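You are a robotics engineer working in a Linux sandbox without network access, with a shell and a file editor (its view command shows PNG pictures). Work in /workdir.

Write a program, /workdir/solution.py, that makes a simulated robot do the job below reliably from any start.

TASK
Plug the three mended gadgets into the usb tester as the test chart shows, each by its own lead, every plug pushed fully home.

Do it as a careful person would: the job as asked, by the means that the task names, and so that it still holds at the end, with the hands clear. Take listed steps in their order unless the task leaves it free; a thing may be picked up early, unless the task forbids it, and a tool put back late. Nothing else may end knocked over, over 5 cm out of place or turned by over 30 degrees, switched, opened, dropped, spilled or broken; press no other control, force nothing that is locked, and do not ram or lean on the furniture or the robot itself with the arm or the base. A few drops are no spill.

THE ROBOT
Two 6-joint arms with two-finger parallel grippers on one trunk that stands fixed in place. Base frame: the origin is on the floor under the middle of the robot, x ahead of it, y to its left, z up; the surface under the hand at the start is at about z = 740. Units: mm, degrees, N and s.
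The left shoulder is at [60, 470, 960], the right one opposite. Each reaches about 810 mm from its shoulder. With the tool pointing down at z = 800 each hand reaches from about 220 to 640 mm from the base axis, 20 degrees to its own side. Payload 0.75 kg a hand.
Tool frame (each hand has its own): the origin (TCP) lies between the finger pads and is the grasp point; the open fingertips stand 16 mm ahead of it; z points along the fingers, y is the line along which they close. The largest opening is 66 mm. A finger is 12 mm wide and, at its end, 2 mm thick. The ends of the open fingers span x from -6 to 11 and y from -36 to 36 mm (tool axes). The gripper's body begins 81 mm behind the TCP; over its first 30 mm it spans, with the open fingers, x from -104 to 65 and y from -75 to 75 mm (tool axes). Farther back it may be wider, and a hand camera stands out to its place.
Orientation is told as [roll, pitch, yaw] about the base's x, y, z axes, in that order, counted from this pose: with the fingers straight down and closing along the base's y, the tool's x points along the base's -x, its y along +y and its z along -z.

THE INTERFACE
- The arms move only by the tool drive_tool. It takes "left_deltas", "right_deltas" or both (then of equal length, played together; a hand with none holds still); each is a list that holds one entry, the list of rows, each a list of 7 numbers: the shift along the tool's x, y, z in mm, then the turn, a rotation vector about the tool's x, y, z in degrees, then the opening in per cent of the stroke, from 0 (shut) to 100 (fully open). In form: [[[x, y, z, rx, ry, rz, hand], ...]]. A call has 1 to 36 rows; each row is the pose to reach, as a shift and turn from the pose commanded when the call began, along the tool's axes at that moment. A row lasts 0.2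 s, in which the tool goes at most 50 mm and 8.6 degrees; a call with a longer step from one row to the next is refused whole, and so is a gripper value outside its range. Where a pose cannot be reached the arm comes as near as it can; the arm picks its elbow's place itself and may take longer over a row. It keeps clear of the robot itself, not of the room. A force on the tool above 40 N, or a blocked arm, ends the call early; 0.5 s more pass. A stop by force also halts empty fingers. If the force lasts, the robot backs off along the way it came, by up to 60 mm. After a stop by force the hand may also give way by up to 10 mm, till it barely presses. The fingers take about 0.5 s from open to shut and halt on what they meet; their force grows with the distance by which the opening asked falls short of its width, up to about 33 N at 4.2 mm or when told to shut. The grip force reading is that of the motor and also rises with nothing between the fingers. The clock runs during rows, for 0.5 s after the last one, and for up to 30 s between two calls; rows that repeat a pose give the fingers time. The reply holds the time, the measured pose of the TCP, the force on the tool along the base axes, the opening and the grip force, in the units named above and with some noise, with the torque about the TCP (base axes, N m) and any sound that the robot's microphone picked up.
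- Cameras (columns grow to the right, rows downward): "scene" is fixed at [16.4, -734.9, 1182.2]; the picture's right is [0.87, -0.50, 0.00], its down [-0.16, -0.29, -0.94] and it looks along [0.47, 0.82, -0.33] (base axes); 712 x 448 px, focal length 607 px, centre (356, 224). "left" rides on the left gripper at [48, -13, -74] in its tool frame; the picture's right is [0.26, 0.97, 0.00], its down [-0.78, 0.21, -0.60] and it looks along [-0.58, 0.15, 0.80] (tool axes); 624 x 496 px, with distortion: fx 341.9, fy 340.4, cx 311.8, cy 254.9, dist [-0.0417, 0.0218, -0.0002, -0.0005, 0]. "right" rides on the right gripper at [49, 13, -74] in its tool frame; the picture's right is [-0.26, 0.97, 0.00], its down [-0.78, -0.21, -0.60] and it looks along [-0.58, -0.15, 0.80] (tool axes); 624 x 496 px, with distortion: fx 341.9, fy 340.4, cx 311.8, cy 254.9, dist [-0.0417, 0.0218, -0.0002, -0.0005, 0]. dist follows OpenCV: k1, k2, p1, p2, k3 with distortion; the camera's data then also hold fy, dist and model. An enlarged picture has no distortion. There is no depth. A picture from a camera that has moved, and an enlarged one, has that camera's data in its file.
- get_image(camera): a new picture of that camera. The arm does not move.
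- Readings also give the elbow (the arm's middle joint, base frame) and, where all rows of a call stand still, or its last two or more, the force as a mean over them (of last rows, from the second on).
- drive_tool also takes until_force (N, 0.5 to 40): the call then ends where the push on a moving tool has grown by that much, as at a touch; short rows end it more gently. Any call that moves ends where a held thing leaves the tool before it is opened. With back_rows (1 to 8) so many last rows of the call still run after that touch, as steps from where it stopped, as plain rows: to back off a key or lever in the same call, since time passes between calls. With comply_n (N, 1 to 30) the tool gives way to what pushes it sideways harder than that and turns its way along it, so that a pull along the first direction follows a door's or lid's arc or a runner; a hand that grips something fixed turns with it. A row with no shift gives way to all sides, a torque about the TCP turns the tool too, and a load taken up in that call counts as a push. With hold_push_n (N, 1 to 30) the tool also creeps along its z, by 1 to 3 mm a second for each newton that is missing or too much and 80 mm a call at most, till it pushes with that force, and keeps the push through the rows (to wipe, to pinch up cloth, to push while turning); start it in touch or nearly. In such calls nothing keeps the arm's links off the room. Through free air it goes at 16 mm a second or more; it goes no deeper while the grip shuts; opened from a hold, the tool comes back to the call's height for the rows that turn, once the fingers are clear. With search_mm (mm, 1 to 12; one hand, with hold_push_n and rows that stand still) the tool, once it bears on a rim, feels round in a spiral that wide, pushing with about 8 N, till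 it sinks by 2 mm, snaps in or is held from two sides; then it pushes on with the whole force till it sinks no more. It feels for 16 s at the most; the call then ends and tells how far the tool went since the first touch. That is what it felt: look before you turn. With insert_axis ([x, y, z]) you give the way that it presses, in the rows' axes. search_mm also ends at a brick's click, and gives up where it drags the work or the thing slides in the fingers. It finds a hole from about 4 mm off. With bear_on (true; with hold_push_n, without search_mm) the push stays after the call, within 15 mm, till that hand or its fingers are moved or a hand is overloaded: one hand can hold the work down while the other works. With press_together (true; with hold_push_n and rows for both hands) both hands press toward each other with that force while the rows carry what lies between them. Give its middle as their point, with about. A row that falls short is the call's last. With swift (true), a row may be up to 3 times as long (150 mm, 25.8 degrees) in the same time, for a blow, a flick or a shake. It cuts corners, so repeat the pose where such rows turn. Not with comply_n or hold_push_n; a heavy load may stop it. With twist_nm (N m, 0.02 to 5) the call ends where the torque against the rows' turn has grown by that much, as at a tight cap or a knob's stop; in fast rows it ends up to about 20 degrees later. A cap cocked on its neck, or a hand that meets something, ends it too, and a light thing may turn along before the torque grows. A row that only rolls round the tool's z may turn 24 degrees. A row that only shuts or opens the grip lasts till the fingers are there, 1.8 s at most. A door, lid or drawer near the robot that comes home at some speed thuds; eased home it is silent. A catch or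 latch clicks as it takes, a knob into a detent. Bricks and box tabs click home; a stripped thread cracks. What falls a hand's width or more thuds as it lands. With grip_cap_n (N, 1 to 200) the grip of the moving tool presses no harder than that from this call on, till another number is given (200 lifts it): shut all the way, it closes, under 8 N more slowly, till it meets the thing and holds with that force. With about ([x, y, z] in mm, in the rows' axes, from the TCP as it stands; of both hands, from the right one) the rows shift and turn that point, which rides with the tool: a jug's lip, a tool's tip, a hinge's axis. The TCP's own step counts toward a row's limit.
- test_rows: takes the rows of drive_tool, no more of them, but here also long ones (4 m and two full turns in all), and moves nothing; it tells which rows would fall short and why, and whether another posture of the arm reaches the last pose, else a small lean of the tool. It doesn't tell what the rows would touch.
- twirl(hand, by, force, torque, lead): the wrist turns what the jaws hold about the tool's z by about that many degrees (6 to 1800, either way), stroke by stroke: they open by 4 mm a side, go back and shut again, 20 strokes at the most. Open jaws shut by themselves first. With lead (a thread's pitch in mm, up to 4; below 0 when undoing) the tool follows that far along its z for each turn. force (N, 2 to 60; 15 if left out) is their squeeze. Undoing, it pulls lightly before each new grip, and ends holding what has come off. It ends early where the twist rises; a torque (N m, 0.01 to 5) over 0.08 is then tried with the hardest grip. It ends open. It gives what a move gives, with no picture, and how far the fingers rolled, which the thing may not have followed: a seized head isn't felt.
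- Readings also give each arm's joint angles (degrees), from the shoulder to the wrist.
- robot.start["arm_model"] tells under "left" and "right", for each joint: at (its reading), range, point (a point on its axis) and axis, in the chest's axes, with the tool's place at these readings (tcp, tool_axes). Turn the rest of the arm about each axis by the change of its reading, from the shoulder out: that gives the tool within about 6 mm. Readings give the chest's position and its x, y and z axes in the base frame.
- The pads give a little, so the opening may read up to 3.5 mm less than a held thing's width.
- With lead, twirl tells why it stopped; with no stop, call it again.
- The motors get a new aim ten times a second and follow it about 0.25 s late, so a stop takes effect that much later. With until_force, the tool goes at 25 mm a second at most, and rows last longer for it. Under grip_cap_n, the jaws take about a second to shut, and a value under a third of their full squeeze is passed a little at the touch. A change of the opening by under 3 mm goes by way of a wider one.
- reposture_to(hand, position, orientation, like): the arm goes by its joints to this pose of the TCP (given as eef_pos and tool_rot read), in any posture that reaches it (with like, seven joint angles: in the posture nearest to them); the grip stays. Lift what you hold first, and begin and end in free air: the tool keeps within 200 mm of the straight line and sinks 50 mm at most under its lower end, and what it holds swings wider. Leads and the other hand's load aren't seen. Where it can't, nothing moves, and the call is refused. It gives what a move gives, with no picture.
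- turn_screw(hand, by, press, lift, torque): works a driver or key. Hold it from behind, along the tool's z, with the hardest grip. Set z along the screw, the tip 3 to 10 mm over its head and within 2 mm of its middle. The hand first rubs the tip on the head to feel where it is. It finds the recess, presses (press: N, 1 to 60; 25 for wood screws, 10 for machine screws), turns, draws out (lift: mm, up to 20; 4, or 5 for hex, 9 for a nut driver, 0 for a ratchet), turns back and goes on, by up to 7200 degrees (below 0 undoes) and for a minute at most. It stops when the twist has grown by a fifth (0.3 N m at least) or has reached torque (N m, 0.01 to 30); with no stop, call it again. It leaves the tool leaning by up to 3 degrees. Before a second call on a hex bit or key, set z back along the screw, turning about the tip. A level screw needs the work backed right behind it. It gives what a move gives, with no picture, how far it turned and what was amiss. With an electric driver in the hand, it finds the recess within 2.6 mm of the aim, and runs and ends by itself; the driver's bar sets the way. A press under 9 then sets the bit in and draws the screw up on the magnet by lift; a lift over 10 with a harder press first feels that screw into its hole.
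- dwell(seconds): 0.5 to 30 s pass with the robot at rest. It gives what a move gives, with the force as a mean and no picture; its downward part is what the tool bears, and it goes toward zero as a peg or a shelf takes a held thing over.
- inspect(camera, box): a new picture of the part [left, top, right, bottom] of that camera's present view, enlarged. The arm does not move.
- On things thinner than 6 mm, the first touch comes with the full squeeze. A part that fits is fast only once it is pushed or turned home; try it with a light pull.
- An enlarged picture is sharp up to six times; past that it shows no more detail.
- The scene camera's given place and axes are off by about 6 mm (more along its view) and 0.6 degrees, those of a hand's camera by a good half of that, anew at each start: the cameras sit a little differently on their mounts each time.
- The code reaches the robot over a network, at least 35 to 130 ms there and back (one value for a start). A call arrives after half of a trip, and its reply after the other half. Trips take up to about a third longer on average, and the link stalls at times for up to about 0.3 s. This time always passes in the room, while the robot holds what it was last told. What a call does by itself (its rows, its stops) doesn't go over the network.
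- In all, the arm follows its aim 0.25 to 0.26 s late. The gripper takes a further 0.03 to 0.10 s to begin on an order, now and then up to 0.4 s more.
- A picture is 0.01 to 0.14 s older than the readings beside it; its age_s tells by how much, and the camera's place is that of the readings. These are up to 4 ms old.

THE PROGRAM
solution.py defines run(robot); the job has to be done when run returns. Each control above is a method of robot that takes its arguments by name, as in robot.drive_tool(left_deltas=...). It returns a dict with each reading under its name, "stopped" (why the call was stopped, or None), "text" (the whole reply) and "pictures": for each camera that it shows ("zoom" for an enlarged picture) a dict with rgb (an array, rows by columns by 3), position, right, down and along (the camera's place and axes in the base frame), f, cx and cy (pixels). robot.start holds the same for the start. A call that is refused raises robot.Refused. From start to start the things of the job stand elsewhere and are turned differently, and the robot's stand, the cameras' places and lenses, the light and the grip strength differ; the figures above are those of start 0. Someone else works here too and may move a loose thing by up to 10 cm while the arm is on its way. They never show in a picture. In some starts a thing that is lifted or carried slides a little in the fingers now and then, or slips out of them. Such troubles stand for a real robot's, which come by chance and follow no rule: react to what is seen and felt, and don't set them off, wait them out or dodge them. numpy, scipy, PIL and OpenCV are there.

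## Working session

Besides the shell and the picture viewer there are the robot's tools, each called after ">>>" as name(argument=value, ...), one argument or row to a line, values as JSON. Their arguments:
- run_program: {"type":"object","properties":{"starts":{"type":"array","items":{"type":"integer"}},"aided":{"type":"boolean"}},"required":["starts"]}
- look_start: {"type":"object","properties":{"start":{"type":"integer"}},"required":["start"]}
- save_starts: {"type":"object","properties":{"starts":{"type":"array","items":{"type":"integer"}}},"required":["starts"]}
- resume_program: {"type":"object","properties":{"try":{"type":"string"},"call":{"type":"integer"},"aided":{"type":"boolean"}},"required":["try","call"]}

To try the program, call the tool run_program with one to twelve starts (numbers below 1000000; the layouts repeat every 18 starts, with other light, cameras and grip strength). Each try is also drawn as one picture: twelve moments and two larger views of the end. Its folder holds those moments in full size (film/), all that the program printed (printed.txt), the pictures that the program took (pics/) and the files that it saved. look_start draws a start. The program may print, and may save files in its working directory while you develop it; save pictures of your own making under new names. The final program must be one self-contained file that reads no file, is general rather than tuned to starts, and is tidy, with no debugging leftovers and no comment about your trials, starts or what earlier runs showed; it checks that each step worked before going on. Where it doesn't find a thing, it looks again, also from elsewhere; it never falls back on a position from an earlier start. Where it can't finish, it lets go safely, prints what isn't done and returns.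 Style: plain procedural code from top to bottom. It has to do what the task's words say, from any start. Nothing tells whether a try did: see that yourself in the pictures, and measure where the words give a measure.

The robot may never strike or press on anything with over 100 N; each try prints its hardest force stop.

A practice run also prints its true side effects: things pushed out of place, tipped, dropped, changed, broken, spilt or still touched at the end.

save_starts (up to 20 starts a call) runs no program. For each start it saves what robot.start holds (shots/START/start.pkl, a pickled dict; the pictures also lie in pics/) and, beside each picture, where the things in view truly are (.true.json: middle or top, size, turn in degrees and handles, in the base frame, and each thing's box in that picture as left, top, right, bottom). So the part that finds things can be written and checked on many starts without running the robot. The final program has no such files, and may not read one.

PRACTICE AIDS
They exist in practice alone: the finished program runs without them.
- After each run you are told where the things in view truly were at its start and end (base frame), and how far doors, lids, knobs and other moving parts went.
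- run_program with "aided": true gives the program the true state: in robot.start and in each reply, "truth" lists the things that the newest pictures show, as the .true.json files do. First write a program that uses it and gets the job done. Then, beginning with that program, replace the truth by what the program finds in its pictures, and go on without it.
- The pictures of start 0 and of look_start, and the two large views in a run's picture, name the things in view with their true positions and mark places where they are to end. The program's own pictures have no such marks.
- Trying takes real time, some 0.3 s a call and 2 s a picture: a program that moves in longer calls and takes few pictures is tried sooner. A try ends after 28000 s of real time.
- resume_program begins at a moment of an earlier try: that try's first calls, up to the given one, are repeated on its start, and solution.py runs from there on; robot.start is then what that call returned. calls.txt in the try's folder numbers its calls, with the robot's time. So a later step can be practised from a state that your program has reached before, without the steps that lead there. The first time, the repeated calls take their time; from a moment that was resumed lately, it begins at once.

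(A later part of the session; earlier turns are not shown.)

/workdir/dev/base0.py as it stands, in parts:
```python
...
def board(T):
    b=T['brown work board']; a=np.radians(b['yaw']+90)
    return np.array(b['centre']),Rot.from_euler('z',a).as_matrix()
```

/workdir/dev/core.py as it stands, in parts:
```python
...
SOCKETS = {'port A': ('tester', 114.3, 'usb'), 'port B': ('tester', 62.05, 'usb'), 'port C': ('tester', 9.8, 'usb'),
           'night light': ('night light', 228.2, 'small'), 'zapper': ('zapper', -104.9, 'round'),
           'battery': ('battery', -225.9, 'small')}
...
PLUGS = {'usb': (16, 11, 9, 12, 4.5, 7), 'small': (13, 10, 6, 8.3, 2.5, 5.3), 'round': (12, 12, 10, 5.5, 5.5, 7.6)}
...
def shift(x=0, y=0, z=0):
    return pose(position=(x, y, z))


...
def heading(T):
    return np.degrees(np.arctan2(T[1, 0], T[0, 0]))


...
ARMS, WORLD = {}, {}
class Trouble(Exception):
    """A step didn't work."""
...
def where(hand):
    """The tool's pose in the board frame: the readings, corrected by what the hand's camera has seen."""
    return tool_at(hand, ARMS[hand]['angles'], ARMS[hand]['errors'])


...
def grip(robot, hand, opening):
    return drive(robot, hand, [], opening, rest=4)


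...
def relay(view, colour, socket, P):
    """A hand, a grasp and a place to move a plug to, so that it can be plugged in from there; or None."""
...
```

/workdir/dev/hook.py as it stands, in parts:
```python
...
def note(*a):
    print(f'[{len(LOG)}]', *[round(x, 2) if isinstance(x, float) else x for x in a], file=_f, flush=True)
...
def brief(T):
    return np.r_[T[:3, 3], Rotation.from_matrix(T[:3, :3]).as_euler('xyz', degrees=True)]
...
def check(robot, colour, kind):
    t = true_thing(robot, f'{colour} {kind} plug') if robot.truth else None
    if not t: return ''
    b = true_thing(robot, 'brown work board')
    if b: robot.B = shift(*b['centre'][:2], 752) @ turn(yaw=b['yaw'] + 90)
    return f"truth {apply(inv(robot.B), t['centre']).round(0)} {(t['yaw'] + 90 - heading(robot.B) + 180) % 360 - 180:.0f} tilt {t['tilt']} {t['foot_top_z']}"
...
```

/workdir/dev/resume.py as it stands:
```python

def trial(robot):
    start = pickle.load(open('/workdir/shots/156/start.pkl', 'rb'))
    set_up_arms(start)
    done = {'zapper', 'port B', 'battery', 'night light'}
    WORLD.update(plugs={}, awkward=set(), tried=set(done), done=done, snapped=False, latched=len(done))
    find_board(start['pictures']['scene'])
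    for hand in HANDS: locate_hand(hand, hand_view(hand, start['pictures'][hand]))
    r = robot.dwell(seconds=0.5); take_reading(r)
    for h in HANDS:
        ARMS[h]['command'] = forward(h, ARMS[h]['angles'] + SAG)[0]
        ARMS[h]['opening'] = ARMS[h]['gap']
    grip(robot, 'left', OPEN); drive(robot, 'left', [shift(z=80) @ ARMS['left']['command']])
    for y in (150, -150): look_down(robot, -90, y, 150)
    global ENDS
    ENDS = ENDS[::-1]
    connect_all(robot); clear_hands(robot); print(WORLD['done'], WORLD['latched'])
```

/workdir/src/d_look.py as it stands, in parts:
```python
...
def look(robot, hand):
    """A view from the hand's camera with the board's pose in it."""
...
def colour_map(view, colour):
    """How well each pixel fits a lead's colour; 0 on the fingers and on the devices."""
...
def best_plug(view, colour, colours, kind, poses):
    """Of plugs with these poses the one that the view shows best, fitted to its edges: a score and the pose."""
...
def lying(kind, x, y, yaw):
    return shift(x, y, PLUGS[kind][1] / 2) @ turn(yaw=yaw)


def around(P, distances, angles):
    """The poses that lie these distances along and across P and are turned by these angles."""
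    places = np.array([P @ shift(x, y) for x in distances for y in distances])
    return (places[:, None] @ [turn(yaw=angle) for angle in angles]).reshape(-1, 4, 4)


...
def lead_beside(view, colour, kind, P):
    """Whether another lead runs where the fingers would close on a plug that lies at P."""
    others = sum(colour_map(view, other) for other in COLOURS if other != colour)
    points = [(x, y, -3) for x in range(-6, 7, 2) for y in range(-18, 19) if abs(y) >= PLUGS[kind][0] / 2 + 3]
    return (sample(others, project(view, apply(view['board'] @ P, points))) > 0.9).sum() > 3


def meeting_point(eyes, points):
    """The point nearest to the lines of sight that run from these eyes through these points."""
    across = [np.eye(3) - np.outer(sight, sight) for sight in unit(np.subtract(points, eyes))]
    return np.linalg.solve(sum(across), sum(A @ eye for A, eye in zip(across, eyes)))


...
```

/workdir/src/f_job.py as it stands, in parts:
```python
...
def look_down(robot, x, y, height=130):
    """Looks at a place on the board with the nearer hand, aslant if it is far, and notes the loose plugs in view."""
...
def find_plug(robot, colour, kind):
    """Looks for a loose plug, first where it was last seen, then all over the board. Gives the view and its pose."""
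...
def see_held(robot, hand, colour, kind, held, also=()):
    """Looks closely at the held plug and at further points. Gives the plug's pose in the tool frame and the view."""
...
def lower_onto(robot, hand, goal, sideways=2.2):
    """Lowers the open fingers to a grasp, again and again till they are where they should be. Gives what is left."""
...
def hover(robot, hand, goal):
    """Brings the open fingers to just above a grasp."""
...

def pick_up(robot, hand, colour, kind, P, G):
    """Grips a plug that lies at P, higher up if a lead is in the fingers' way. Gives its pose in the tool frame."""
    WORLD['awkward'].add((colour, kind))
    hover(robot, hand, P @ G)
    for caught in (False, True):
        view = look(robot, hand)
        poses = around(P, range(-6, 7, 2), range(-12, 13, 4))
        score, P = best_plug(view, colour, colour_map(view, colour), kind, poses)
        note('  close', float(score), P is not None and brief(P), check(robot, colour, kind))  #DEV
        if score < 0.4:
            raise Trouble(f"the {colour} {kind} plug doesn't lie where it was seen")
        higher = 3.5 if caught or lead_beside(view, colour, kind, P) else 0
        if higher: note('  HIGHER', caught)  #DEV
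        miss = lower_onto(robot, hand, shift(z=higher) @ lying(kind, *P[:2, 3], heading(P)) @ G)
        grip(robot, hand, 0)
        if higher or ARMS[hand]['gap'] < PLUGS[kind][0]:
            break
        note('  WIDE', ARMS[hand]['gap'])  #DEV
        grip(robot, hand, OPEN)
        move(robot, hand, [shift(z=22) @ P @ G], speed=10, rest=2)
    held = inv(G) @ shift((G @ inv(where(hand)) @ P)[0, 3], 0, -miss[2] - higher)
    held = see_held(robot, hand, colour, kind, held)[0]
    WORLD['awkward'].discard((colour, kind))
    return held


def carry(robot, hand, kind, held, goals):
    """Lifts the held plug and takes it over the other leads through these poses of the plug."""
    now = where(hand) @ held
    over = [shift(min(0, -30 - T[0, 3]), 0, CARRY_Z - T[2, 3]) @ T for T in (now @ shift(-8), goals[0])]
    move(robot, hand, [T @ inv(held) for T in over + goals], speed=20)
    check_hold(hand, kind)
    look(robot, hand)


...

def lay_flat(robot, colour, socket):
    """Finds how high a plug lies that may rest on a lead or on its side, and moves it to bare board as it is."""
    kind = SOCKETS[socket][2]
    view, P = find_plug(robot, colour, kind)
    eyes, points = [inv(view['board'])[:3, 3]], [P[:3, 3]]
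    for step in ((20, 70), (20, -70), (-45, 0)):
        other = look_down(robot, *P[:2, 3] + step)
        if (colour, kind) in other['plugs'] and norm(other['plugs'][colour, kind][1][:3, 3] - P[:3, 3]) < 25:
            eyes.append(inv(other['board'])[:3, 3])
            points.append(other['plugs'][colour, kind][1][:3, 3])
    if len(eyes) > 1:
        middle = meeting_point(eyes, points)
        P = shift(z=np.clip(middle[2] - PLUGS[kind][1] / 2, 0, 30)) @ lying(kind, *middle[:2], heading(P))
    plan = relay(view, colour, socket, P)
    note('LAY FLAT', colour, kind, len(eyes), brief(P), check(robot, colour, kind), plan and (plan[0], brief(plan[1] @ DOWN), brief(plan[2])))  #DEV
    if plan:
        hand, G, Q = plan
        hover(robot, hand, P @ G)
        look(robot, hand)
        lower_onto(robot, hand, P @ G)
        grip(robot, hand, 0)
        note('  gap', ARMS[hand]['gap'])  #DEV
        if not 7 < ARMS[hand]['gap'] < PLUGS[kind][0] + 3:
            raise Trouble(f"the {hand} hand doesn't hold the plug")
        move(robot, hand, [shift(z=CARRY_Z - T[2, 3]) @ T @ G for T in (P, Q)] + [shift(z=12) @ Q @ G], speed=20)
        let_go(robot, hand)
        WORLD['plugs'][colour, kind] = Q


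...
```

```bash
cd /workdir; grep -v -E 'look (left|right)|poke|more|reach|standoff' runs/032_start156/log.txt | cut -c1-230 | head -130
```

```text
[5]   mount left 0.8776077 [-0.85  3.9   4.78]
[5]   saw orange usb 0.88 [-61.42  73.81   5.49  -0.03  -0.04  57.96] truth [-61.  75.   9.] 57 tilt 90 [752.0, 770.0]
[5]   saw white usb 0.53 [  54.35  238.48    5.51   -0.     -0.01 -169.93] truth [-142.  -88.    5.] -102 tilt 90 [752.0, 763.0]
[8]   mount right 0.88149273 [-0.22  0.51 -2.31]
[11]   saw orange usb 0.73 [-62.5   72.62   5.49  -0.05   0.05  57.47] truth [-61.  75.   9.] 57 tilt 90 [752.0, 770.0]
[11]   saw white usb 0.52 [  54.16  237.56    5.52   -0.02   -0.02 -175.49] truth [-142.  -88.    5.] -102 tilt 90 [752.0, 763.0]
[16]   saw orange usb 0.49 [-62.21  77.26   5.54  -0.08   0.03  59.58] truth [-61.  75.   9.] 57 tilt 90 [752.0, 770.0]
[22]   saw white usb 0.82 [-143.26  -88.84    5.58   -0.43    0.05 -101.78] truth [-142.  -88.    5.] -102 tilt 90 [752.0, 763.0]
[24]   saw orange usb 0.51 [-67.02  67.96   5.5    0.    -0.01  63.45] truth [-61.  75.   9.] 57 tilt 90 [752.0, 770.0]
[24]   saw white usb 0.8 [-143.28  -89.15    5.53   -0.09   -0.01 -101.47] truth [-142.  -88.    5.] -102 tilt 90 [752.0, 763.0]
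[24] DIRECT white port A left -35.0 579.86 533.31
[28]   close 0.66 [-143.33  -88.73    5.75    0.07   -0.21 -101.68] truth [-142.  -88.    5.] -102 tilt 90 [752.0, 763.0]
[28]   HIGHER False
[29]   down [ 1.47  0.25 -1.9   0.05 -0.29 -0.18]
[30]   down [ 0.25  0.05 -0.15  0.28  0.29 -0.01]
[33]   held 14.9 0.29 slip [-0.88 -0.05 -0.18  0.37 -0.22  0.17]
[38]   held 14.9 0.34 slip [-0.13  0.03 -0.21  0.19 -0.03 -0.39]
[44]   push [ 55.31 113.4   34.07] 0.0 False 11
[45]   push [ 56.29 112.53  33.53] 2.6 False 14
[46]   push [ 56.63 112.16  32.85] 4.8 False 17
[47]   push [ 57.76 111.86  32.06] 7.2 False 20
[48]   push [ 58.29 111.85  30.78] 9.1 False 22
[49]   push [ 58.83 111.83  29.51] 10.7 False 25
[50]   push [ 60.46 111.63  29.01] 12.9 False 28
[51]   push [ 62.25 111.47  28.51] 14.0 snap 29
[54] DONE white port A 587.7
[58]   saw orange usb 0.88 [-61.8   74.95   5.56   0.12   0.01  58.56] truth [-62.  75.   9.] 57 tilt 90 [752.0, 770.0]
[58] DIRECT orange port C right -30.0 503.24 555.14
[62]   close 0.56 [-60.44  77.03   5.59   0.08   0.13  56.53] truth [-62.  75.   9.] 57 tilt 90 [752.0, 770.0]
[62]   HIGHER False
[63]   down [ 2.26  0.37  1.08 -0.04 -0.45 -0.04]
[64]   down [-1.32 -2.03 -2.75 -0.17  0.59 -0.27]
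[65]   down [ 1.13 -0.13  0.41 -0.19 -0.14  0.07]
[66] TROUBLE the right hand doesn't hold the plug
[71]   saw orange usb 0.87 [-61.58  74.83   5.55   0.08   0.05  59.01] truth [-61.  75.   9.] 58 tilt 90 [752.0, 770.0]
[73]   saw orange usb 0.69 [-62.3   73.48   5.54   0.12   0.06  58.83] truth [-61.  75.   9.] 58 tilt 90 [752.0, 770.0]
[76]   saw orange usb 0.49 [-62.09  77.11   5.54  -0.09   0.    60.59] truth [-61.  75.   9.] 58 tilt 90 [752.0, 770.0]
[79]   saw orange usb 0.85 [-60.52  75.38   5.47  -0.05  -0.02  59.17] truth [-61.  75.   9.] 58 tilt 90 [752.0, 770.0]
[79] LAY FLAT orange usb 4 [-63.17  75.19  10.53   0.     0.    59.01] truth [-61.  75.   9.] 58 tilt 90 [752.0, 770.0] ('right', array([ -5.56,   0.  ,  13.75,   0.  , -30.  ,   0.  ]), array([-40. ,  20. ,   5.5,   0. ,   0. ,  
[84]   down [ 0.98 -0.85 -0.6  -0.19  0.35 -0.09]
[85]   gap 15.0
[90]   saw orange usb 0.76 [-41.35  19.43   5.48  -0.03  -0.02  38.63] truth [-41.  19.   6.] 38 tilt 88 [752.0, 765.0]
[90] DIRECT orange port C right -30.0 474.22 555.14
[93]   close 0.85 [-40.68  20.01   5.37   0.08   0.56  37.97] truth [-41.  19.   6.] 38 tilt 88 [752.0, 765.0]
[94]   down [ 2.57 -1.71  0.38 -0.23 -0.07 -0.24]
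[95]   down [-1.54  0.63 -1.63 -0.08  0.17  0.01]
[96]   down [-0.35  1.87  0.94  0.23 -0.1   0.27]
[99]   held 15.1 0.28 slip [-1.01 -0.17  1.23 -0.27  2.    0.99]
[104]   held 15.1 0.35 slip [-0.13 -0.03 -0.09 -0.13 -0.56 -0.35]
[110]   push [55.24  9.09 33.42] 0.0 False 13
[111]   push [56.34 10.01 32.97] 0.6 False 14
[112]   push [56.76 10.45 32.97] 3.9 False 19
[113]   push [57.92 10.44 32.93] 6.4 False 22
[114]   push [58.74 10.63 32.74] 8.6 False 25
[115]   push [59.4  10.66 32.59] 10.0 False 27
[116]   push [63.11 10.77 32.75] 9.3 snap 26
[119] DONE orange port C 773.4
[124]   in socket night light 0.88 [-0.95 -0.25  0.06 -0.08 -0.43 -1.78]
[124] RECHECK night light False -1.8 truth [ 41. 228.  33.] -2 tilt 91 [780.0, 791.0]
[126]   in socket port A 0.82 [-3.93 -1.4   0.02  0.03  0.57  0.72]
[126] RECHECK port A False 0.7 truth [ 41. 113.  33.] 0 tilt 92 [779.0, 792.0]
[128]   in socket port B 0.63 [-1.92 -0.9   0.04  0.06  0.57  0.26]
[128] RECHECK port B False 0.3 truth [41. 61. 34.] 0 tilt 91 [780.0, 791.0]
[131]   in socket port C 0.82 [-1.1  -0.03  0.2   0.24 -0.55 -0.15]
[131] RECHECK port C False -0.2 truth [41. 10. 33.] 0 tilt 92 [779.0, 792.0]
[133]   in socket zapper 0.46 [ 2.47  0.18 -1.23 -0.15 -5.98 -0.44]
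[134]   empty? zapper 0.18
[134] RECHECK zapper False -0.4 truth [  41. -105.   34.] 0 tilt 91 [779.0, 792.0]
[136]   in socket battery 0.86 [ 0.57  0.48  0.11  0.19 -0.12  0.23]
[136] RECHECK battery False 0.2 truth [  39. -226.   34.] 0 tilt 91 [780.0, 791.0]
[137] END 832.4 638.61 131.74
```

```bash
cd /workdir; python3 - <<'EOF'
p='src/f_job.py'; s=open(p).read()
old=s[s.index("def pick_up("):s.index("def carry(")]
new='''def pick_up(robot, hand, colour, kind, P, G):
    """Grips a plug that lies flat and free at P. Gives its pose in the tool frame."""
    WORLD['awkward'].add((colour, kind))
    hover(robot, hand, P @ G)
    view = look(robot, hand)
    score, P = best_plug(view, colour, colour_map(view, colour), kind, around(P, range(-6, 7, 2), range(-12, 13, 4)))
    note('  close', float(score), P is not None and brief(P), check(robot, colour, kind))  #DEV
    if score < 0.4:
        raise Trouble(f"the {colour} {kind} plug doesn't lie as it was seen")
    if lead_beside(view, colour, kind, P):
        raise Trouble(f'another lead lies against the {colour} {kind} plug')
    miss = lower_onto(robot, hand, lying(kind, *P[:2, 3], heading(P)) @ G)
    grip(robot, hand, 0)
    held = see_held(robot, hand, colour, kind, inv(G) @ shift((G @ inv(where(hand)) @ P)[0, 3], 0, -miss[2]))[0]
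    WORLD['awkward'].discard((colour, kind))
    return held


'''
s=s.replace(old,new)
old=s[s.index("def lay_flat("):s.index("    plan = relay(view, colour, socket, P)\n    note('LAY")]
new='''def lay_flat(robot, colour, socket):
    """Moves a plug to bare board that may lie on or against a lead, or on its side.

    Its height comes from several views, and the fingers stay above any lead that lies on the board.
    """
    kind = SOCKETS[socket][2]
    view, P = find_plug(robot, colour, kind)
    eyes, points = [inv(view['board'])[:3, 3]], [P[:3, 3]]
    for step in ((20, 70), (20, -70), (-45, 0)):
        other = look_down(robot, *P[:2, 3] + step)
        if (colour, kind) in other['plugs'] and norm(other['plugs'][colour, kind][1][:3, 3] - P[:3, 3]) < 25:
            eyes.append(inv(other['board'])[:3, 3])
            points.append(other['plugs'][colour, kind][1][:3, 3])
    x, y, z = meeting_point(eyes, points) if len(eyes) > 1 else P[:3, 3]
    P = shift(z=np.clip(z - PLUGS[kind][1] / 2, 3.5, 30)) @ lying(kind, x, y, heading(P))
'''
s=s.replace(old,new)
open(p,'w').write(s)
EOF
./build.sh dev/hook.py dev/faults5.py; awk 'length>120 && !/#DEV/' src/*.py
```

```text
(no output)
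```

>>> run_program(
  starts=[156,160,161,162,163,164],
  aided=true,
)

```text
start 156: the program ran to its end; ended at 947 s after 436 calls; force stops 0; side effects: none; picture: runs/033_start156/film.png
truly, at the start (base frame, mm): white lead middle [344.0, -26.0, 754.0]; white small plug middle [345.0, 169.0, 757.0], turned 0.0 degrees; white usb plug middle [343.0, -223.0, 757.0], turned 180.0 degrees; orange lead middle [393.0, -57.0, 754.0]; orange usb plug middle [395.0, 155.0, 757.0], turned 0.0 degrees; orange small plug middle [393.0, -267.0, 757.0], turned 180.0 degrees; black lead middle [443.0, -36.0, 754.0]; black usb plug middle [445.0, 160.0, 757.0], turned 0.0 degrees; black round plug middle [443.0, -233.0, 758.0], turned 180.0 degrees; brown work board middle [479.0, -47.0, 752.0], turned -90.0 degrees; usb tester middle [574.0, 15.0, 787.0], turned -90.0 degrees; wooden night light middle [570.0, 181.0, 806.0], turned -90.0 degrees; pocket bug zapper middle [574.0, -152.0, 804.0], turned -90.0 degrees; blue battery pack middle [573.0, -273.0, 778.0], turned -90.0 degrees; folded blue shirt middle [441.0, -475.0, 771.0], turned -89.0 degrees; folded blue shirt middle [440.0, -483.0, 750.0], turned -91.0 degrees
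truly, at the end (base frame, mm): white lead middle [421.0, 129.0, 769.0]; white small plug middle [522.0, 180.0, 786.0], turned -90.0 degrees; white usb plug middle [523.0, 66.0, 786.0], turned -90.0 degrees; orange lead middle [428.0, -146.0, 767.0]; orange usb plug middle [522.0, -38.0, 786.0], turned -89.0 degrees; orange small plug middle [519.0, -272.0, 786.0], turned -91.0 degrees; black lead middle [427.0, -66.0, 766.0]; black usb plug middle [521.0, 14.0, 785.0], turned -91.0 degrees; black round plug middle [522.0, -152.0, 786.0], turned -90.0 degrees; folded blue shirt middle [441.0, -475.0, 771.0], turned -89.0 degrees; folded blue shirt middle [440.0, -483.0, 750.0], turned -91.0 degrees; green football shirt middle [552.0, 367.0, 776.0]; white wash tub middle [550.0, 365.0, 775.0], turned -90.0 degrees; blue battery pack middle [575.0, -273.0, 778.0], turned -90.0 degrees; wooden night light middle [573.0, 180.0, 806.0], turned -90.0 degrees; pocket bug zapper middle [576.0, -152.0, 804.0], turned -90.0 degrees
black lead to port B: the black usb plug can't go home as it sits in the fingers
orange lead to battery: fake slip
orange lead to port C: fake slip
orange lead to port C: another lead lies against the orange usb plug
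orange lead to port C: fake slip
orange lead to port C: fake slip
white lead to port A: fake slip
white lead to port A: another lead lies against the white usb plug
white lead to port A: fake slip
All six plugs are home.

start 160: the program ran to its end; ended at 864 s after 441 calls; force stops 0; side effects: none; picture: runs/033_start160/film.png
truly, at the start (base frame, mm): white lead middle [288.0, -133.0, 754.0]; white small plug middle [289.0, 62.0, 757.0], turned 0.0 degrees; white usb plug middle [288.0, -329.0, 757.0], turned 180.0 degrees; orange lead middle [338.0, -163.0, 754.0]; orange usb plug middle [339.0, 48.0, 757.0], turned 0.0 degrees; orange small plug middle [338.0, -373.0, 757.0], turned 180.0 degrees; black lead middle [387.0, -143.0, 754.0]; black usb plug middle [389.0, 53.0, 757.0], turned 0.0 degrees; black round plug middle [388.0, -340.0, 758.0], turned 180.0 degrees; blue battery pack middle [518.0, -380.0, 778.0], turned -90.0 degrees; pocket bug zapper middle [518.0, -259.0, 804.0], turned -90.0 degrees; folded blue shirt middle [391.0, -575.0, 771.0], turned -89.0 degrees; folded blue shirt middle [390.0, -583.0, 750.0], turned -91.0 degrees; wooden night light middle [514.0, 74.0, 806.0], turned -90.0 degrees; usb tester middle [519.0, -92.0, 787.0], turned -90.0 degrees; brown work board middle [423.0, -153.0, 752.0], turned -90.0 degrees
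truly, at the end (base frame, mm): white lead middle [364.0, 24.0, 769.0]; white small plug middle [466.0, 74.0, 786.0], turned -90.0 degrees; white usb plug middle [467.0, -38.0, 786.0], turned -90.0 degrees; orange lead middle [371.0, -256.0, 768.0]; orange usb plug middle [466.0, -142.0, 786.0], turned -90.0 degrees; orange small plug middle [464.0, -379.0, 786.0], turned -90.0 degrees; black lead middle [370.0, -169.0, 766.0]; black usb plug middle [466.0, -90.0, 785.0], turned -91.0 degrees; black round plug middle [464.0, -258.0, 785.0], turned -90.0 degrees; folded blue shirt middle [391.0, -575.0, 771.0], turned -89.0 degrees; blue battery pack middle [520.0, -379.0, 778.0], turned -90.0 degrees; pocket bug zapper middle [520.0, -258.0, 804.0], turned -90.0 degrees; green football shirt middle [502.0, 267.0, 776.0]; folded blue shirt middle [390.0, -583.0, 750.0], turned -91.0 degrees; white wash tub middle [500.0, 265.0, 775.0], turned -90.0 degrees; brown work board middle [425.0, -153.0, 752.0], turned -90.0 degrees
orange lead to battery: fake slip
orange lead to port C: fake slip
orange lead to port C: another lead lies against the orange usb plug
orange lead to port C: fake slip
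orange lead to port C: fake slip
orange lead to port C: the orange usb plug doesn't lie as it was seen
white lead to port A: another lead lies against the white usb plug
white lead to port A: fake slip
white lead to port A: fake slip
All six plugs are home.

start 161: the program ran to its end; ended at 2659 s after 1282 calls; force stops 0; side effects: none; picture: runs/033_start161/film.png
truly, at the start (base frame, mm): white lead middle [307.0, -26.0, 754.0]; white small plug middle [304.0, 169.0, 757.0], turned 1.0 degrees; white usb plug middle [310.0, -223.0, 757.0], turned -179.0 degrees; orange lead middle [357.0, -56.0, 754.0]; orange usb plug middle [355.0, 156.0, 757.0], turned 1.0 degrees; orange small plug middle [360.0, -266.0, 757.0], turned -179.0 degrees; black lead middle [406.0, -35.0, 754.0]; black usb plug middle [405.0, 162.0, 757.0], turned 1.0 degrees; black round plug middle [410.0, -232.0, 758.0], turned -179.0 degrees; brown work board middle [442.0, -44.0, 752.0], turned -89.0 degrees; usb tester middle [536.0, 19.0, 787.0], turned -89.0 degrees; wooden night light middle [529.0, 185.0, 806.0], turned -89.0 degrees; pocket bug zapper middle [539.0, -148.0, 804.0], turned -89.0 degrees; blue battery pack middle [540.0, -269.0, 778.0], turned -89.0 degrees
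truly, at the end (base frame, mm): white small plug middle [481.0, 184.0, 786.0], turned -92.0 degrees; orange lead middle [399.0, -135.0, 771.0]; orange usb plug middle [485.0, -35.0, 786.0], turned -88.0 degrees; orange small plug middle [488.0, -270.0, 786.0], turned -89.0 degrees; black lead middle [393.0, -55.0, 765.0]; black usb plug middle [485.0, 17.0, 786.0], turned -90.0 degrees; black round plug middle [487.0, -148.0, 786.0], turned -90.0 degrees; folded blue shirt middle [391.0, -475.0, 771.0], turned -89.0 degrees; folded blue shirt middle [390.0, -483.0, 750.0], turned -91.0 degrees; green football shirt middle [502.0, 367.0, 776.0]; white wash tub middle [500.0, 365.0, 775.0], turned -90.0 degrees; blue battery pack middle [543.0, -269.0, 778.0], turned -89.0 degrees; wooden night light middle [532.0, 184.0, 806.0], turned -89.0 degrees; pocket bug zapper middle [542.0, -148.0, 804.0], turned -90.0 degrees; red football shirt middle [668.0, -468.0, 776.0]; brown work board middle [445.0, -45.0, 752.0], turned -89.0 degrees
orange lead to battery: fake slip
orange lead to port C: fake slip
orange lead to port C: another lead lies against the orange usb plug
orange lead to port C: the right arm was stopped in row 11 (right hand): the held thing left the tool; the commanded pose is now the measured one
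orange lead to port C: fake slip
orange lead to port C: the orange usb plug doesn't lie as it was seen
white lead to port A: another lead lies against the white usb plug
white lead to port A: fake slip
white lead to port A: fake slip
white lead to port A: the left hand doesn't hold the plug
white lead to port A: the left hand doesn't hold the plug
orange lead to port C: another lead lies against the orange usb plug
orange lead to port C: fake slip
orange lead to port C: another lead lies against the orange usb plug
orange lead to port C: another lead lies against the orange usb plug
white lead to port A: another lead lies against the white usb plug
white lead to port A: the white usb plug doesn't lie as it was seen
white lead to port A: the left hand doesn't hold the plug
white lead to port A: the left hand doesn't hold the plug
white lead to port A: the left hand doesn't hold the plug
black lead to port B: the black usb plug doesn't lie as it was seen
white lead to port A: the left hand doesn't hold the plug
white lead to port A: the left hand doesn't hold the plug
white lead to port A: the left hand doesn't hold the plug
white lead to port A: the left hand doesn't hold the plug
white lead to port A: the left hand doesn't hold the plug
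white lead to port A: the white usb plug doesn't lie as it was seen
white lead to port A: the left hand doesn't hold the plug
white lead to port A: the white usb plug doesn't lie as it was seen
white lead to port A: the left hand doesn't hold the plug
white lead to port A: the white usb plug doesn't lie as it was seen
Not done: white lead to port A

start 162: the program ran to its end; ended at 3333 s after 1396 calls; force stops 2, the hardest at 42 N; side effects: none; picture: runs/033_start162/film.png
truly, at the start (base frame, mm): white lead middle [356.0, -33.0, 754.0]; white small plug middle [353.0, 162.0, 757.0], turned 1.0 degrees; white usb plug middle [358.0, -230.0, 757.0], turned -179.0 degrees; orange lead middle [405.0, -63.0, 754.0]; orange usb plug middle [403.0, 149.0, 757.0], turned 1.0 degrees; orange small plug middle [409.0, -273.0, 757.0], turned -179.0 degrees; black lead middle [455.0, -41.0, 754.0]; black usb plug middle [453.0, 155.0, 757.0], turned 1.0 degrees; black round plug middle [459.0, -238.0, 758.0], turned -179.0 degrees; blue battery pack middle [589.0, -276.0, 778.0], turned -89.0 degrees; folded blue shirt middle [441.0, -475.0, 771.0], turned -89.0 degrees; pocket bug zapper middle [587.0, -155.0, 804.0], turned -89.0 degrees; folded blue shirt middle [440.0, -483.0, 750.0], turned -91.0 degrees; brown work board middle [491.0, -51.0, 752.0], turned -89.0 degrees; usb tester middle [585.0, 12.0, 787.0], turned -89.0 degrees; wooden night light middle [578.0, 178.0, 806.0], turned -89.0 degrees
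truly, at the end (base frame, mm): white lead middle [409.0, 54.0, 774.0]; white small plug middle [420.0, 145.0, 781.0], turned 23.0 degrees; white usb plug middle [511.0, 74.0, 785.0], turned -88.0 degrees; orange lead middle [397.0, -145.0, 761.0]; orange usb plug middle [519.0, -30.0, 785.0], turned -85.0 degrees; orange small plug middle [454.0, -272.0, 757.0], turned -88.0 degrees; black lead middle [427.0, -62.0, 768.0]; black usb plug middle [517.0, 22.0, 785.0], turned -86.0 degrees; black round plug middle [527.0, -145.0, 786.0], turned -86.0 degrees; folded blue shirt middle [441.0, -475.0, 771.0], turned -89.0 degrees; folded blue shirt middle [440.0, -483.0, 750.0], turned -91.0 degrees; wooden night light middle [466.0, 170.0, 806.0], turned -68.0 degrees; green football shirt middle [552.0, 367.0, 776.0]; white wash tub middle [550.0, 365.0, 775.0], turned -90.0 degrees; blue battery pack middle [588.0, -245.0, 789.0], turned -109.0 degrees; pocket bug zapper middle [582.0, -142.0, 804.0], turned -86.0 degrees
 the black usb plug to its socket
orange lead to battery: the socket's mouth isn't to be seen
orange lead to battery: the socket's mouth isn't to be seen
orange lead to battery: the socket's mouth isn't to be seen
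orange lead to battery: the socket's mouth isn't to be seen
orange lead to battery: the socket's mouth isn't to be seen
white lead to night light: the left hand doesn't hold the plug
white lead to night light: the left camera doesn't make out the board
white lead to night light: the left camera doesn't make out the board
white lead to night light: the left camera doesn't make out the board
white lead to night light: the left camera doesn't make out the board
checking port A: the left camera doesn't make out the board
black lead to port B: no hand gets the black usb plug to its socket
black lead to port B: no hand gets the black usb plug to its socket
black lead to port B: the black usb plug doesn't lie as it was seen
orange lead to battery: the socket's mouth isn't to be seen
orange lead to battery: the socket's mouth isn't to be seen
orange lead to battery: the socket's mouth isn't to be seen
orange lead to battery: the socket's mouth isn't to be seen
orange lead to battery: the socket's mouth isn't to be seen
white lead to night light: the left hand doesn't get over the plug
white lead to night light: the left hand doesn't hold the plug
white lead to night light: no hand gets the white small plug to its socket
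white lead to night light: no hand gets the white small plug to its socket
white lead to night light: the white small plug doesn't lie as it was seen
orange lead to battery: the socket's mouth isn't to be seen
orange lead to battery: the socket's mouth isn't to be seen
orange lead to battery: the socket's mouth isn't to be seen
orange lead to battery: the socket's mouth isn't to be seen
orange lead to battery: the socket's mouth isn't to be seen
white lead to night light: the left arm was stopped in row 6 (left hand): the force on the tool passed its limit at 42 N (the readings are from after the stop); the commanded pose is now the measured one
white lead to night light: the left camera doesn't make out the board
white lead to night light: the left camera doesn't make out the board
white lead to night light: the left camera doesn't make out the board
white lead to night light: the left camera doesn't make out the board
checking port A: the left camera doesn't make out the board
Not done: orange lead to battery, white lead to night light

start 163: the program ran to its end; ended at 2871 s after 1496 calls; force stops 2, the hardest at 40 N; side effects: none; picture: runs/033_start163/film.png
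truly, at the start (base frame, mm): white lead middle [317.0, 24.0, 754.0]; white small plug middle [319.0, 219.0, 757.0], turned -1.0 degrees; white usb plug middle [315.0, -173.0, 757.0], turned 179.0 degrees; orange lead middle [366.0, -7.0, 754.0]; orange usb plug middle [368.0, 205.0, 757.0], turned -1.0 degrees; orange small plug middle [364.0, -217.0, 757.0], turned 179.0 degrees; black lead middle [416.0, 13.0, 754.0]; black usb plug middle [419.0, 209.0, 757.0], turned -1.0 degrees; black round plug middle [415.0, -184.0, 758.0], turned 179.0 degrees; brown work board middle [451.0, 2.0, 752.0], turned -91.0 degrees; usb tester middle [547.0, 63.0, 787.0], turned -91.0 degrees; wooden night light middle [544.0, 229.0, 806.0], turned -91.0 degrees; pocket bug zapper middle [545.0, -104.0, 804.0], turned -91.0 degrees; blue battery pack middle [544.0, -225.0, 778.0], turned -91.0 degrees; folded blue shirt middle [391.0, -425.0, 771.0], turned -89.0 degrees; folded blue shirt middle [390.0, -433.0, 750.0], turned -91.0 degrees
truly, at the end (base frame, mm): white lead middle [377.0, 116.0, 763.0]; white small plug middle [495.0, 229.0, 786.0], turned -90.0 degrees; white usb plug middle [312.0, 78.0, 761.0], turned -49.0 degrees; orange lead middle [398.0, -96.0, 767.0]; orange usb plug middle [494.0, 11.0, 786.0], turned -90.0 degrees; orange small plug middle [491.0, -223.0, 786.0], turned -91.0 degrees; black lead middle [379.0, -13.0, 768.0]; black usb plug middle [495.0, 63.0, 786.0], turned -91.0 degrees; black round plug middle [426.0, -110.0, 758.0], turned -86.0 degrees; folded blue shirt middle [391.0, -425.0, 771.0], turned -89.0 degrees; folded blue shirt middle [390.0, -433.0, 750.0], turned -91.0 degrees; green football shirt middle [502.0, 417.0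, 776.0]; white wash tub middle [500.0, 415.0, 775.0], turned -90.0 degrees; wooden night light middle [546.0, 229.0, 806.0], turned -91.0 degrees; blue battery pack middle [547.0, -224.0, 778.0], turned -91.0 degrees; pocket bug zapper middle [556.0, -104.0, 811.0], turned -91.0 degrees
ug
white lead to port A: another lead lies against the white usb plug
white lead to port A: another lead lies against the white usb plug
white lead to port A: the left arm was stopped in row 1 (left hand): the force on the tool passed its limit at 40 N (the readings are from after the stop); the commanded pose is now the measured one
white lead to port A: another lead lies against the white usb plug
black lead to zapper: the socket's mouth isn't to be seen
black lead to zapper: another lead lies against the black round plug
black lead to zapper: the socket's mouth isn't to be seen
black lead to zapper: another lead lies against the black round plug
black lead to zapper: the socket's mouth isn't to be seen
orange lead to battery: another lead lies against the orange small plug
white lead to port A: the right arm was stopped in row 1 (right hand): the force on the tool passed its limit at 40 N (the readings are from after the stop); the commanded pose is now the measured one
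white lead to port A: another lead lies against the white usb plug
white lead to port A: the left hand doesn't hold the plug
white lead to port A: the left hand doesn't hold the plug
white lead to port A: the left hand doesn't hold the plug
black lead to zapper: the socket's mouth isn't to be seen
black lead to zapper: the socket's mouth isn't to be seen
black lead to zapper: the socket's mouth isn't to be seen
black lead to zapper: the socket's mouth isn't to be seen
black lead to zapper: the socket's mouth isn't to be seen
white lead to port A: the left hand doesn't hold the plug
white lead to port A: the left hand doesn't hold the plug
white lead to port A: fake slip
white lead to port A: the left hand doesn't hold the plug
white lead to port A: the left hand doesn't hold the plug
black lead to zapper: the socket's mouth isn't to be seen
black lead to zapper: the socket's mouth isn't to be seen
black lead to zapper: the socket's mouth isn't to be seen
black lead to zapper: the socket's mouth isn't to be seen
black lead to zapper: the socket's mouth isn't to be seen
white lead to port A: the left arm was stopped in row 9 (left hand): the held thing left the tool; the commanded pose is now the measured one
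white lead to port A: the left hand doesn't hold the plug
white lead to port A: the left hand doesn't hold the plug
white lead to port A: the left hand doesn't hold the plug
white lead to port A: the left hand doesn't hold the plug
Not done: black lead to zapper, white lead to port A

start 164: the program ran to its end; ended at 2360 s after 1106 calls; force stops 0; side effects: none; picture: runs/033_start164/film.png
truly, at the start (base frame, mm): white lead middle [274.0, -38.0, 754.0]; white small plug middle [273.0, 158.0, 757.0], turned 1.0 degrees; white usb plug middle [276.0, -234.0, 757.0], turned -180.0 degrees; orange lead middle [324.0, -67.0, 754.0]; orange usb plug middle [323.0, 144.0, 757.0], turned 1.0 degrees; orange small plug middle [326.0, -277.0, 757.0], turned -180.0 degrees; black lead middle [374.0, -47.0, 754.0]; black usb plug middle [373.0, 150.0, 757.0], turned 1.0 degrees; black round plug middle [376.0, -243.0, 758.0], turned -180.0 degrees; usb tester middle [504.0, 6.0, 787.0], turned -90.0 degrees; wooden night light middle [498.0, 172.0, 806.0], turned -90.0 degrees; brown work board middle [410.0, -56.0, 752.0], turned -90.0 degrees; pocket bug zapper middle [505.0, -161.0, 804.0], turned -90.0 degrees; blue battery pack middle [506.0, -282.0, 778.0], turned -90.0 degrees; green football shirt middle [452.0, 367.0, 776.0]; white wash tub middle [450.0, 365.0, 775.0], turned -90.0 degrees
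truly, at the end (base frame, mm): white lead middle [348.0, 64.0, 769.0]; white small plug middle [449.0, 171.0, 786.0], turned -90.0 degrees; white usb plug middle [345.0, -57.0, 762.0], turned -97.0 degrees; orange lead middle [364.0, -144.0, 772.0]; orange usb plug middle [451.0, -47.0, 785.0], turned -89.0 degrees; orange small plug middle [453.0, -281.0, 786.0], turned -90.0 degrees; black lead middle [357.0, -74.0, 766.0]; black usb plug middle [449.0, 6.0, 785.0], turned -90.0 degrees; black round plug middle [453.0, -161.0, 786.0], turned -89.0 degrees; folded blue shirt middle [341.0, -475.0, 771.0], turned -89.0 degrees; folded blue shirt middle [340.0, -483.0, 750.0], turned -91.0 degrees; green football shirt middle [452.0, 367.0, 776.0]; white wash tub middle [450.0, 365.0, 775.0], turned -90.0 degrees; blue battery pack middle [509.0, -281.0, 778.0], turned -90.0 degrees; wooden night light middle [500.0, 172.0, 806.0], turned -89.0 degrees; pocket bug zapper middle [508.0, -160.0, 804.0], turned -89.0 degrees
orange lead to battery: fake slip
orange lead to port C: fake slip
orange lead to port C: another lead lies against the orange usb plug
orange lead to port C: fake slip
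orange lead to port C: another lead lies against the orange usb plug
orange lead to port C: fake slip
white lead to port A: fake slip
white lead to port A: the white usb plug doesn't sit right in the fingers
white lead to port A: the white usb plug doesn't sit right in the fingers
white lead to port A: fake slip
white lead to port A: the left hand doesn't hold the plug
white lead to port A: the right hand doesn't hold the plug
white lead to port A: another lead lies against the white usb plug
white lead to port A: the right arm was stopped in row 11 (right hand): the held thing left the tool; the commanded pose is now the measured one
white lead to port A: the white usb plug doesn't lie as it was seen
white lead to port A: the white usb plug doesn't lie as it was seen
white lead to port A: the left hand doesn't hold the plug
white lead to port A: the left hand doesn't hold the plug
white lead to port A: the left hand doesn't hold the plug
white lead to port A: the white usb plug doesn't lie as it was seen
white lead to port A: the left hand doesn't hold the plug
white lead to port A: the left hand doesn't hold the plug
white lead to port A: the left hand doesn't hold the plug
white lead to port A: another lead lies against the white usb plug
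white lead to port A: the left hand doesn't hold the plug
white lead to port A: another lead lies against the white usb plug
Not done: white lead to port A
```

```bash
cd /workdir; ls; ls runs | tail -20; wc -l src/*.py solution.py dev/clean_3.py; cat build.sh
```

```text
__pycache__
build.sh
data
dev
pics
runs
shots
solution.py
src
src_v1
src_v2
src_v3
src_v4
src_v5
start0
v
029_start147
029_start148
029_start149
029_start150
029_start151
029_start152
029_start153
029_start154
029_start155
029_start156
029_start157
029_start158
031_start156
032_start156
033_start156
033_start160
033_start161
033_start162
033_start163
033_start164
    79 src/a_head.py
   314 src/b_vision.py
   172 src/c_arms.py
   260 src/d_look.py
    94 src/e_plan.py
   441 src/f_job.py
  1442 solution.py
  1283 dev/clean_3.py
  4085 total
#!/bin/bash
# build.sh            -> clean solution.py (lines tagged #DEV removed)
# build.sh files...   -> dev solution.py with those files appended ; dev/core.py keeps the #DEV lines, with mute notes
cd /workdir; (cat src/[a-z]_*.py; printf '\ndef note(*a): pass\ndef brief(T): return untwist(T)\ndef check(*a): pass\n') > dev/core.py
if [ $# = 0 ]; then cat src/[a-z]_*.py | grep -v '#DEV$' > solution.py; else cat src/[a-z]_*.py "$@" > solution.py; fi
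python3 -m py_compile solution.py
```

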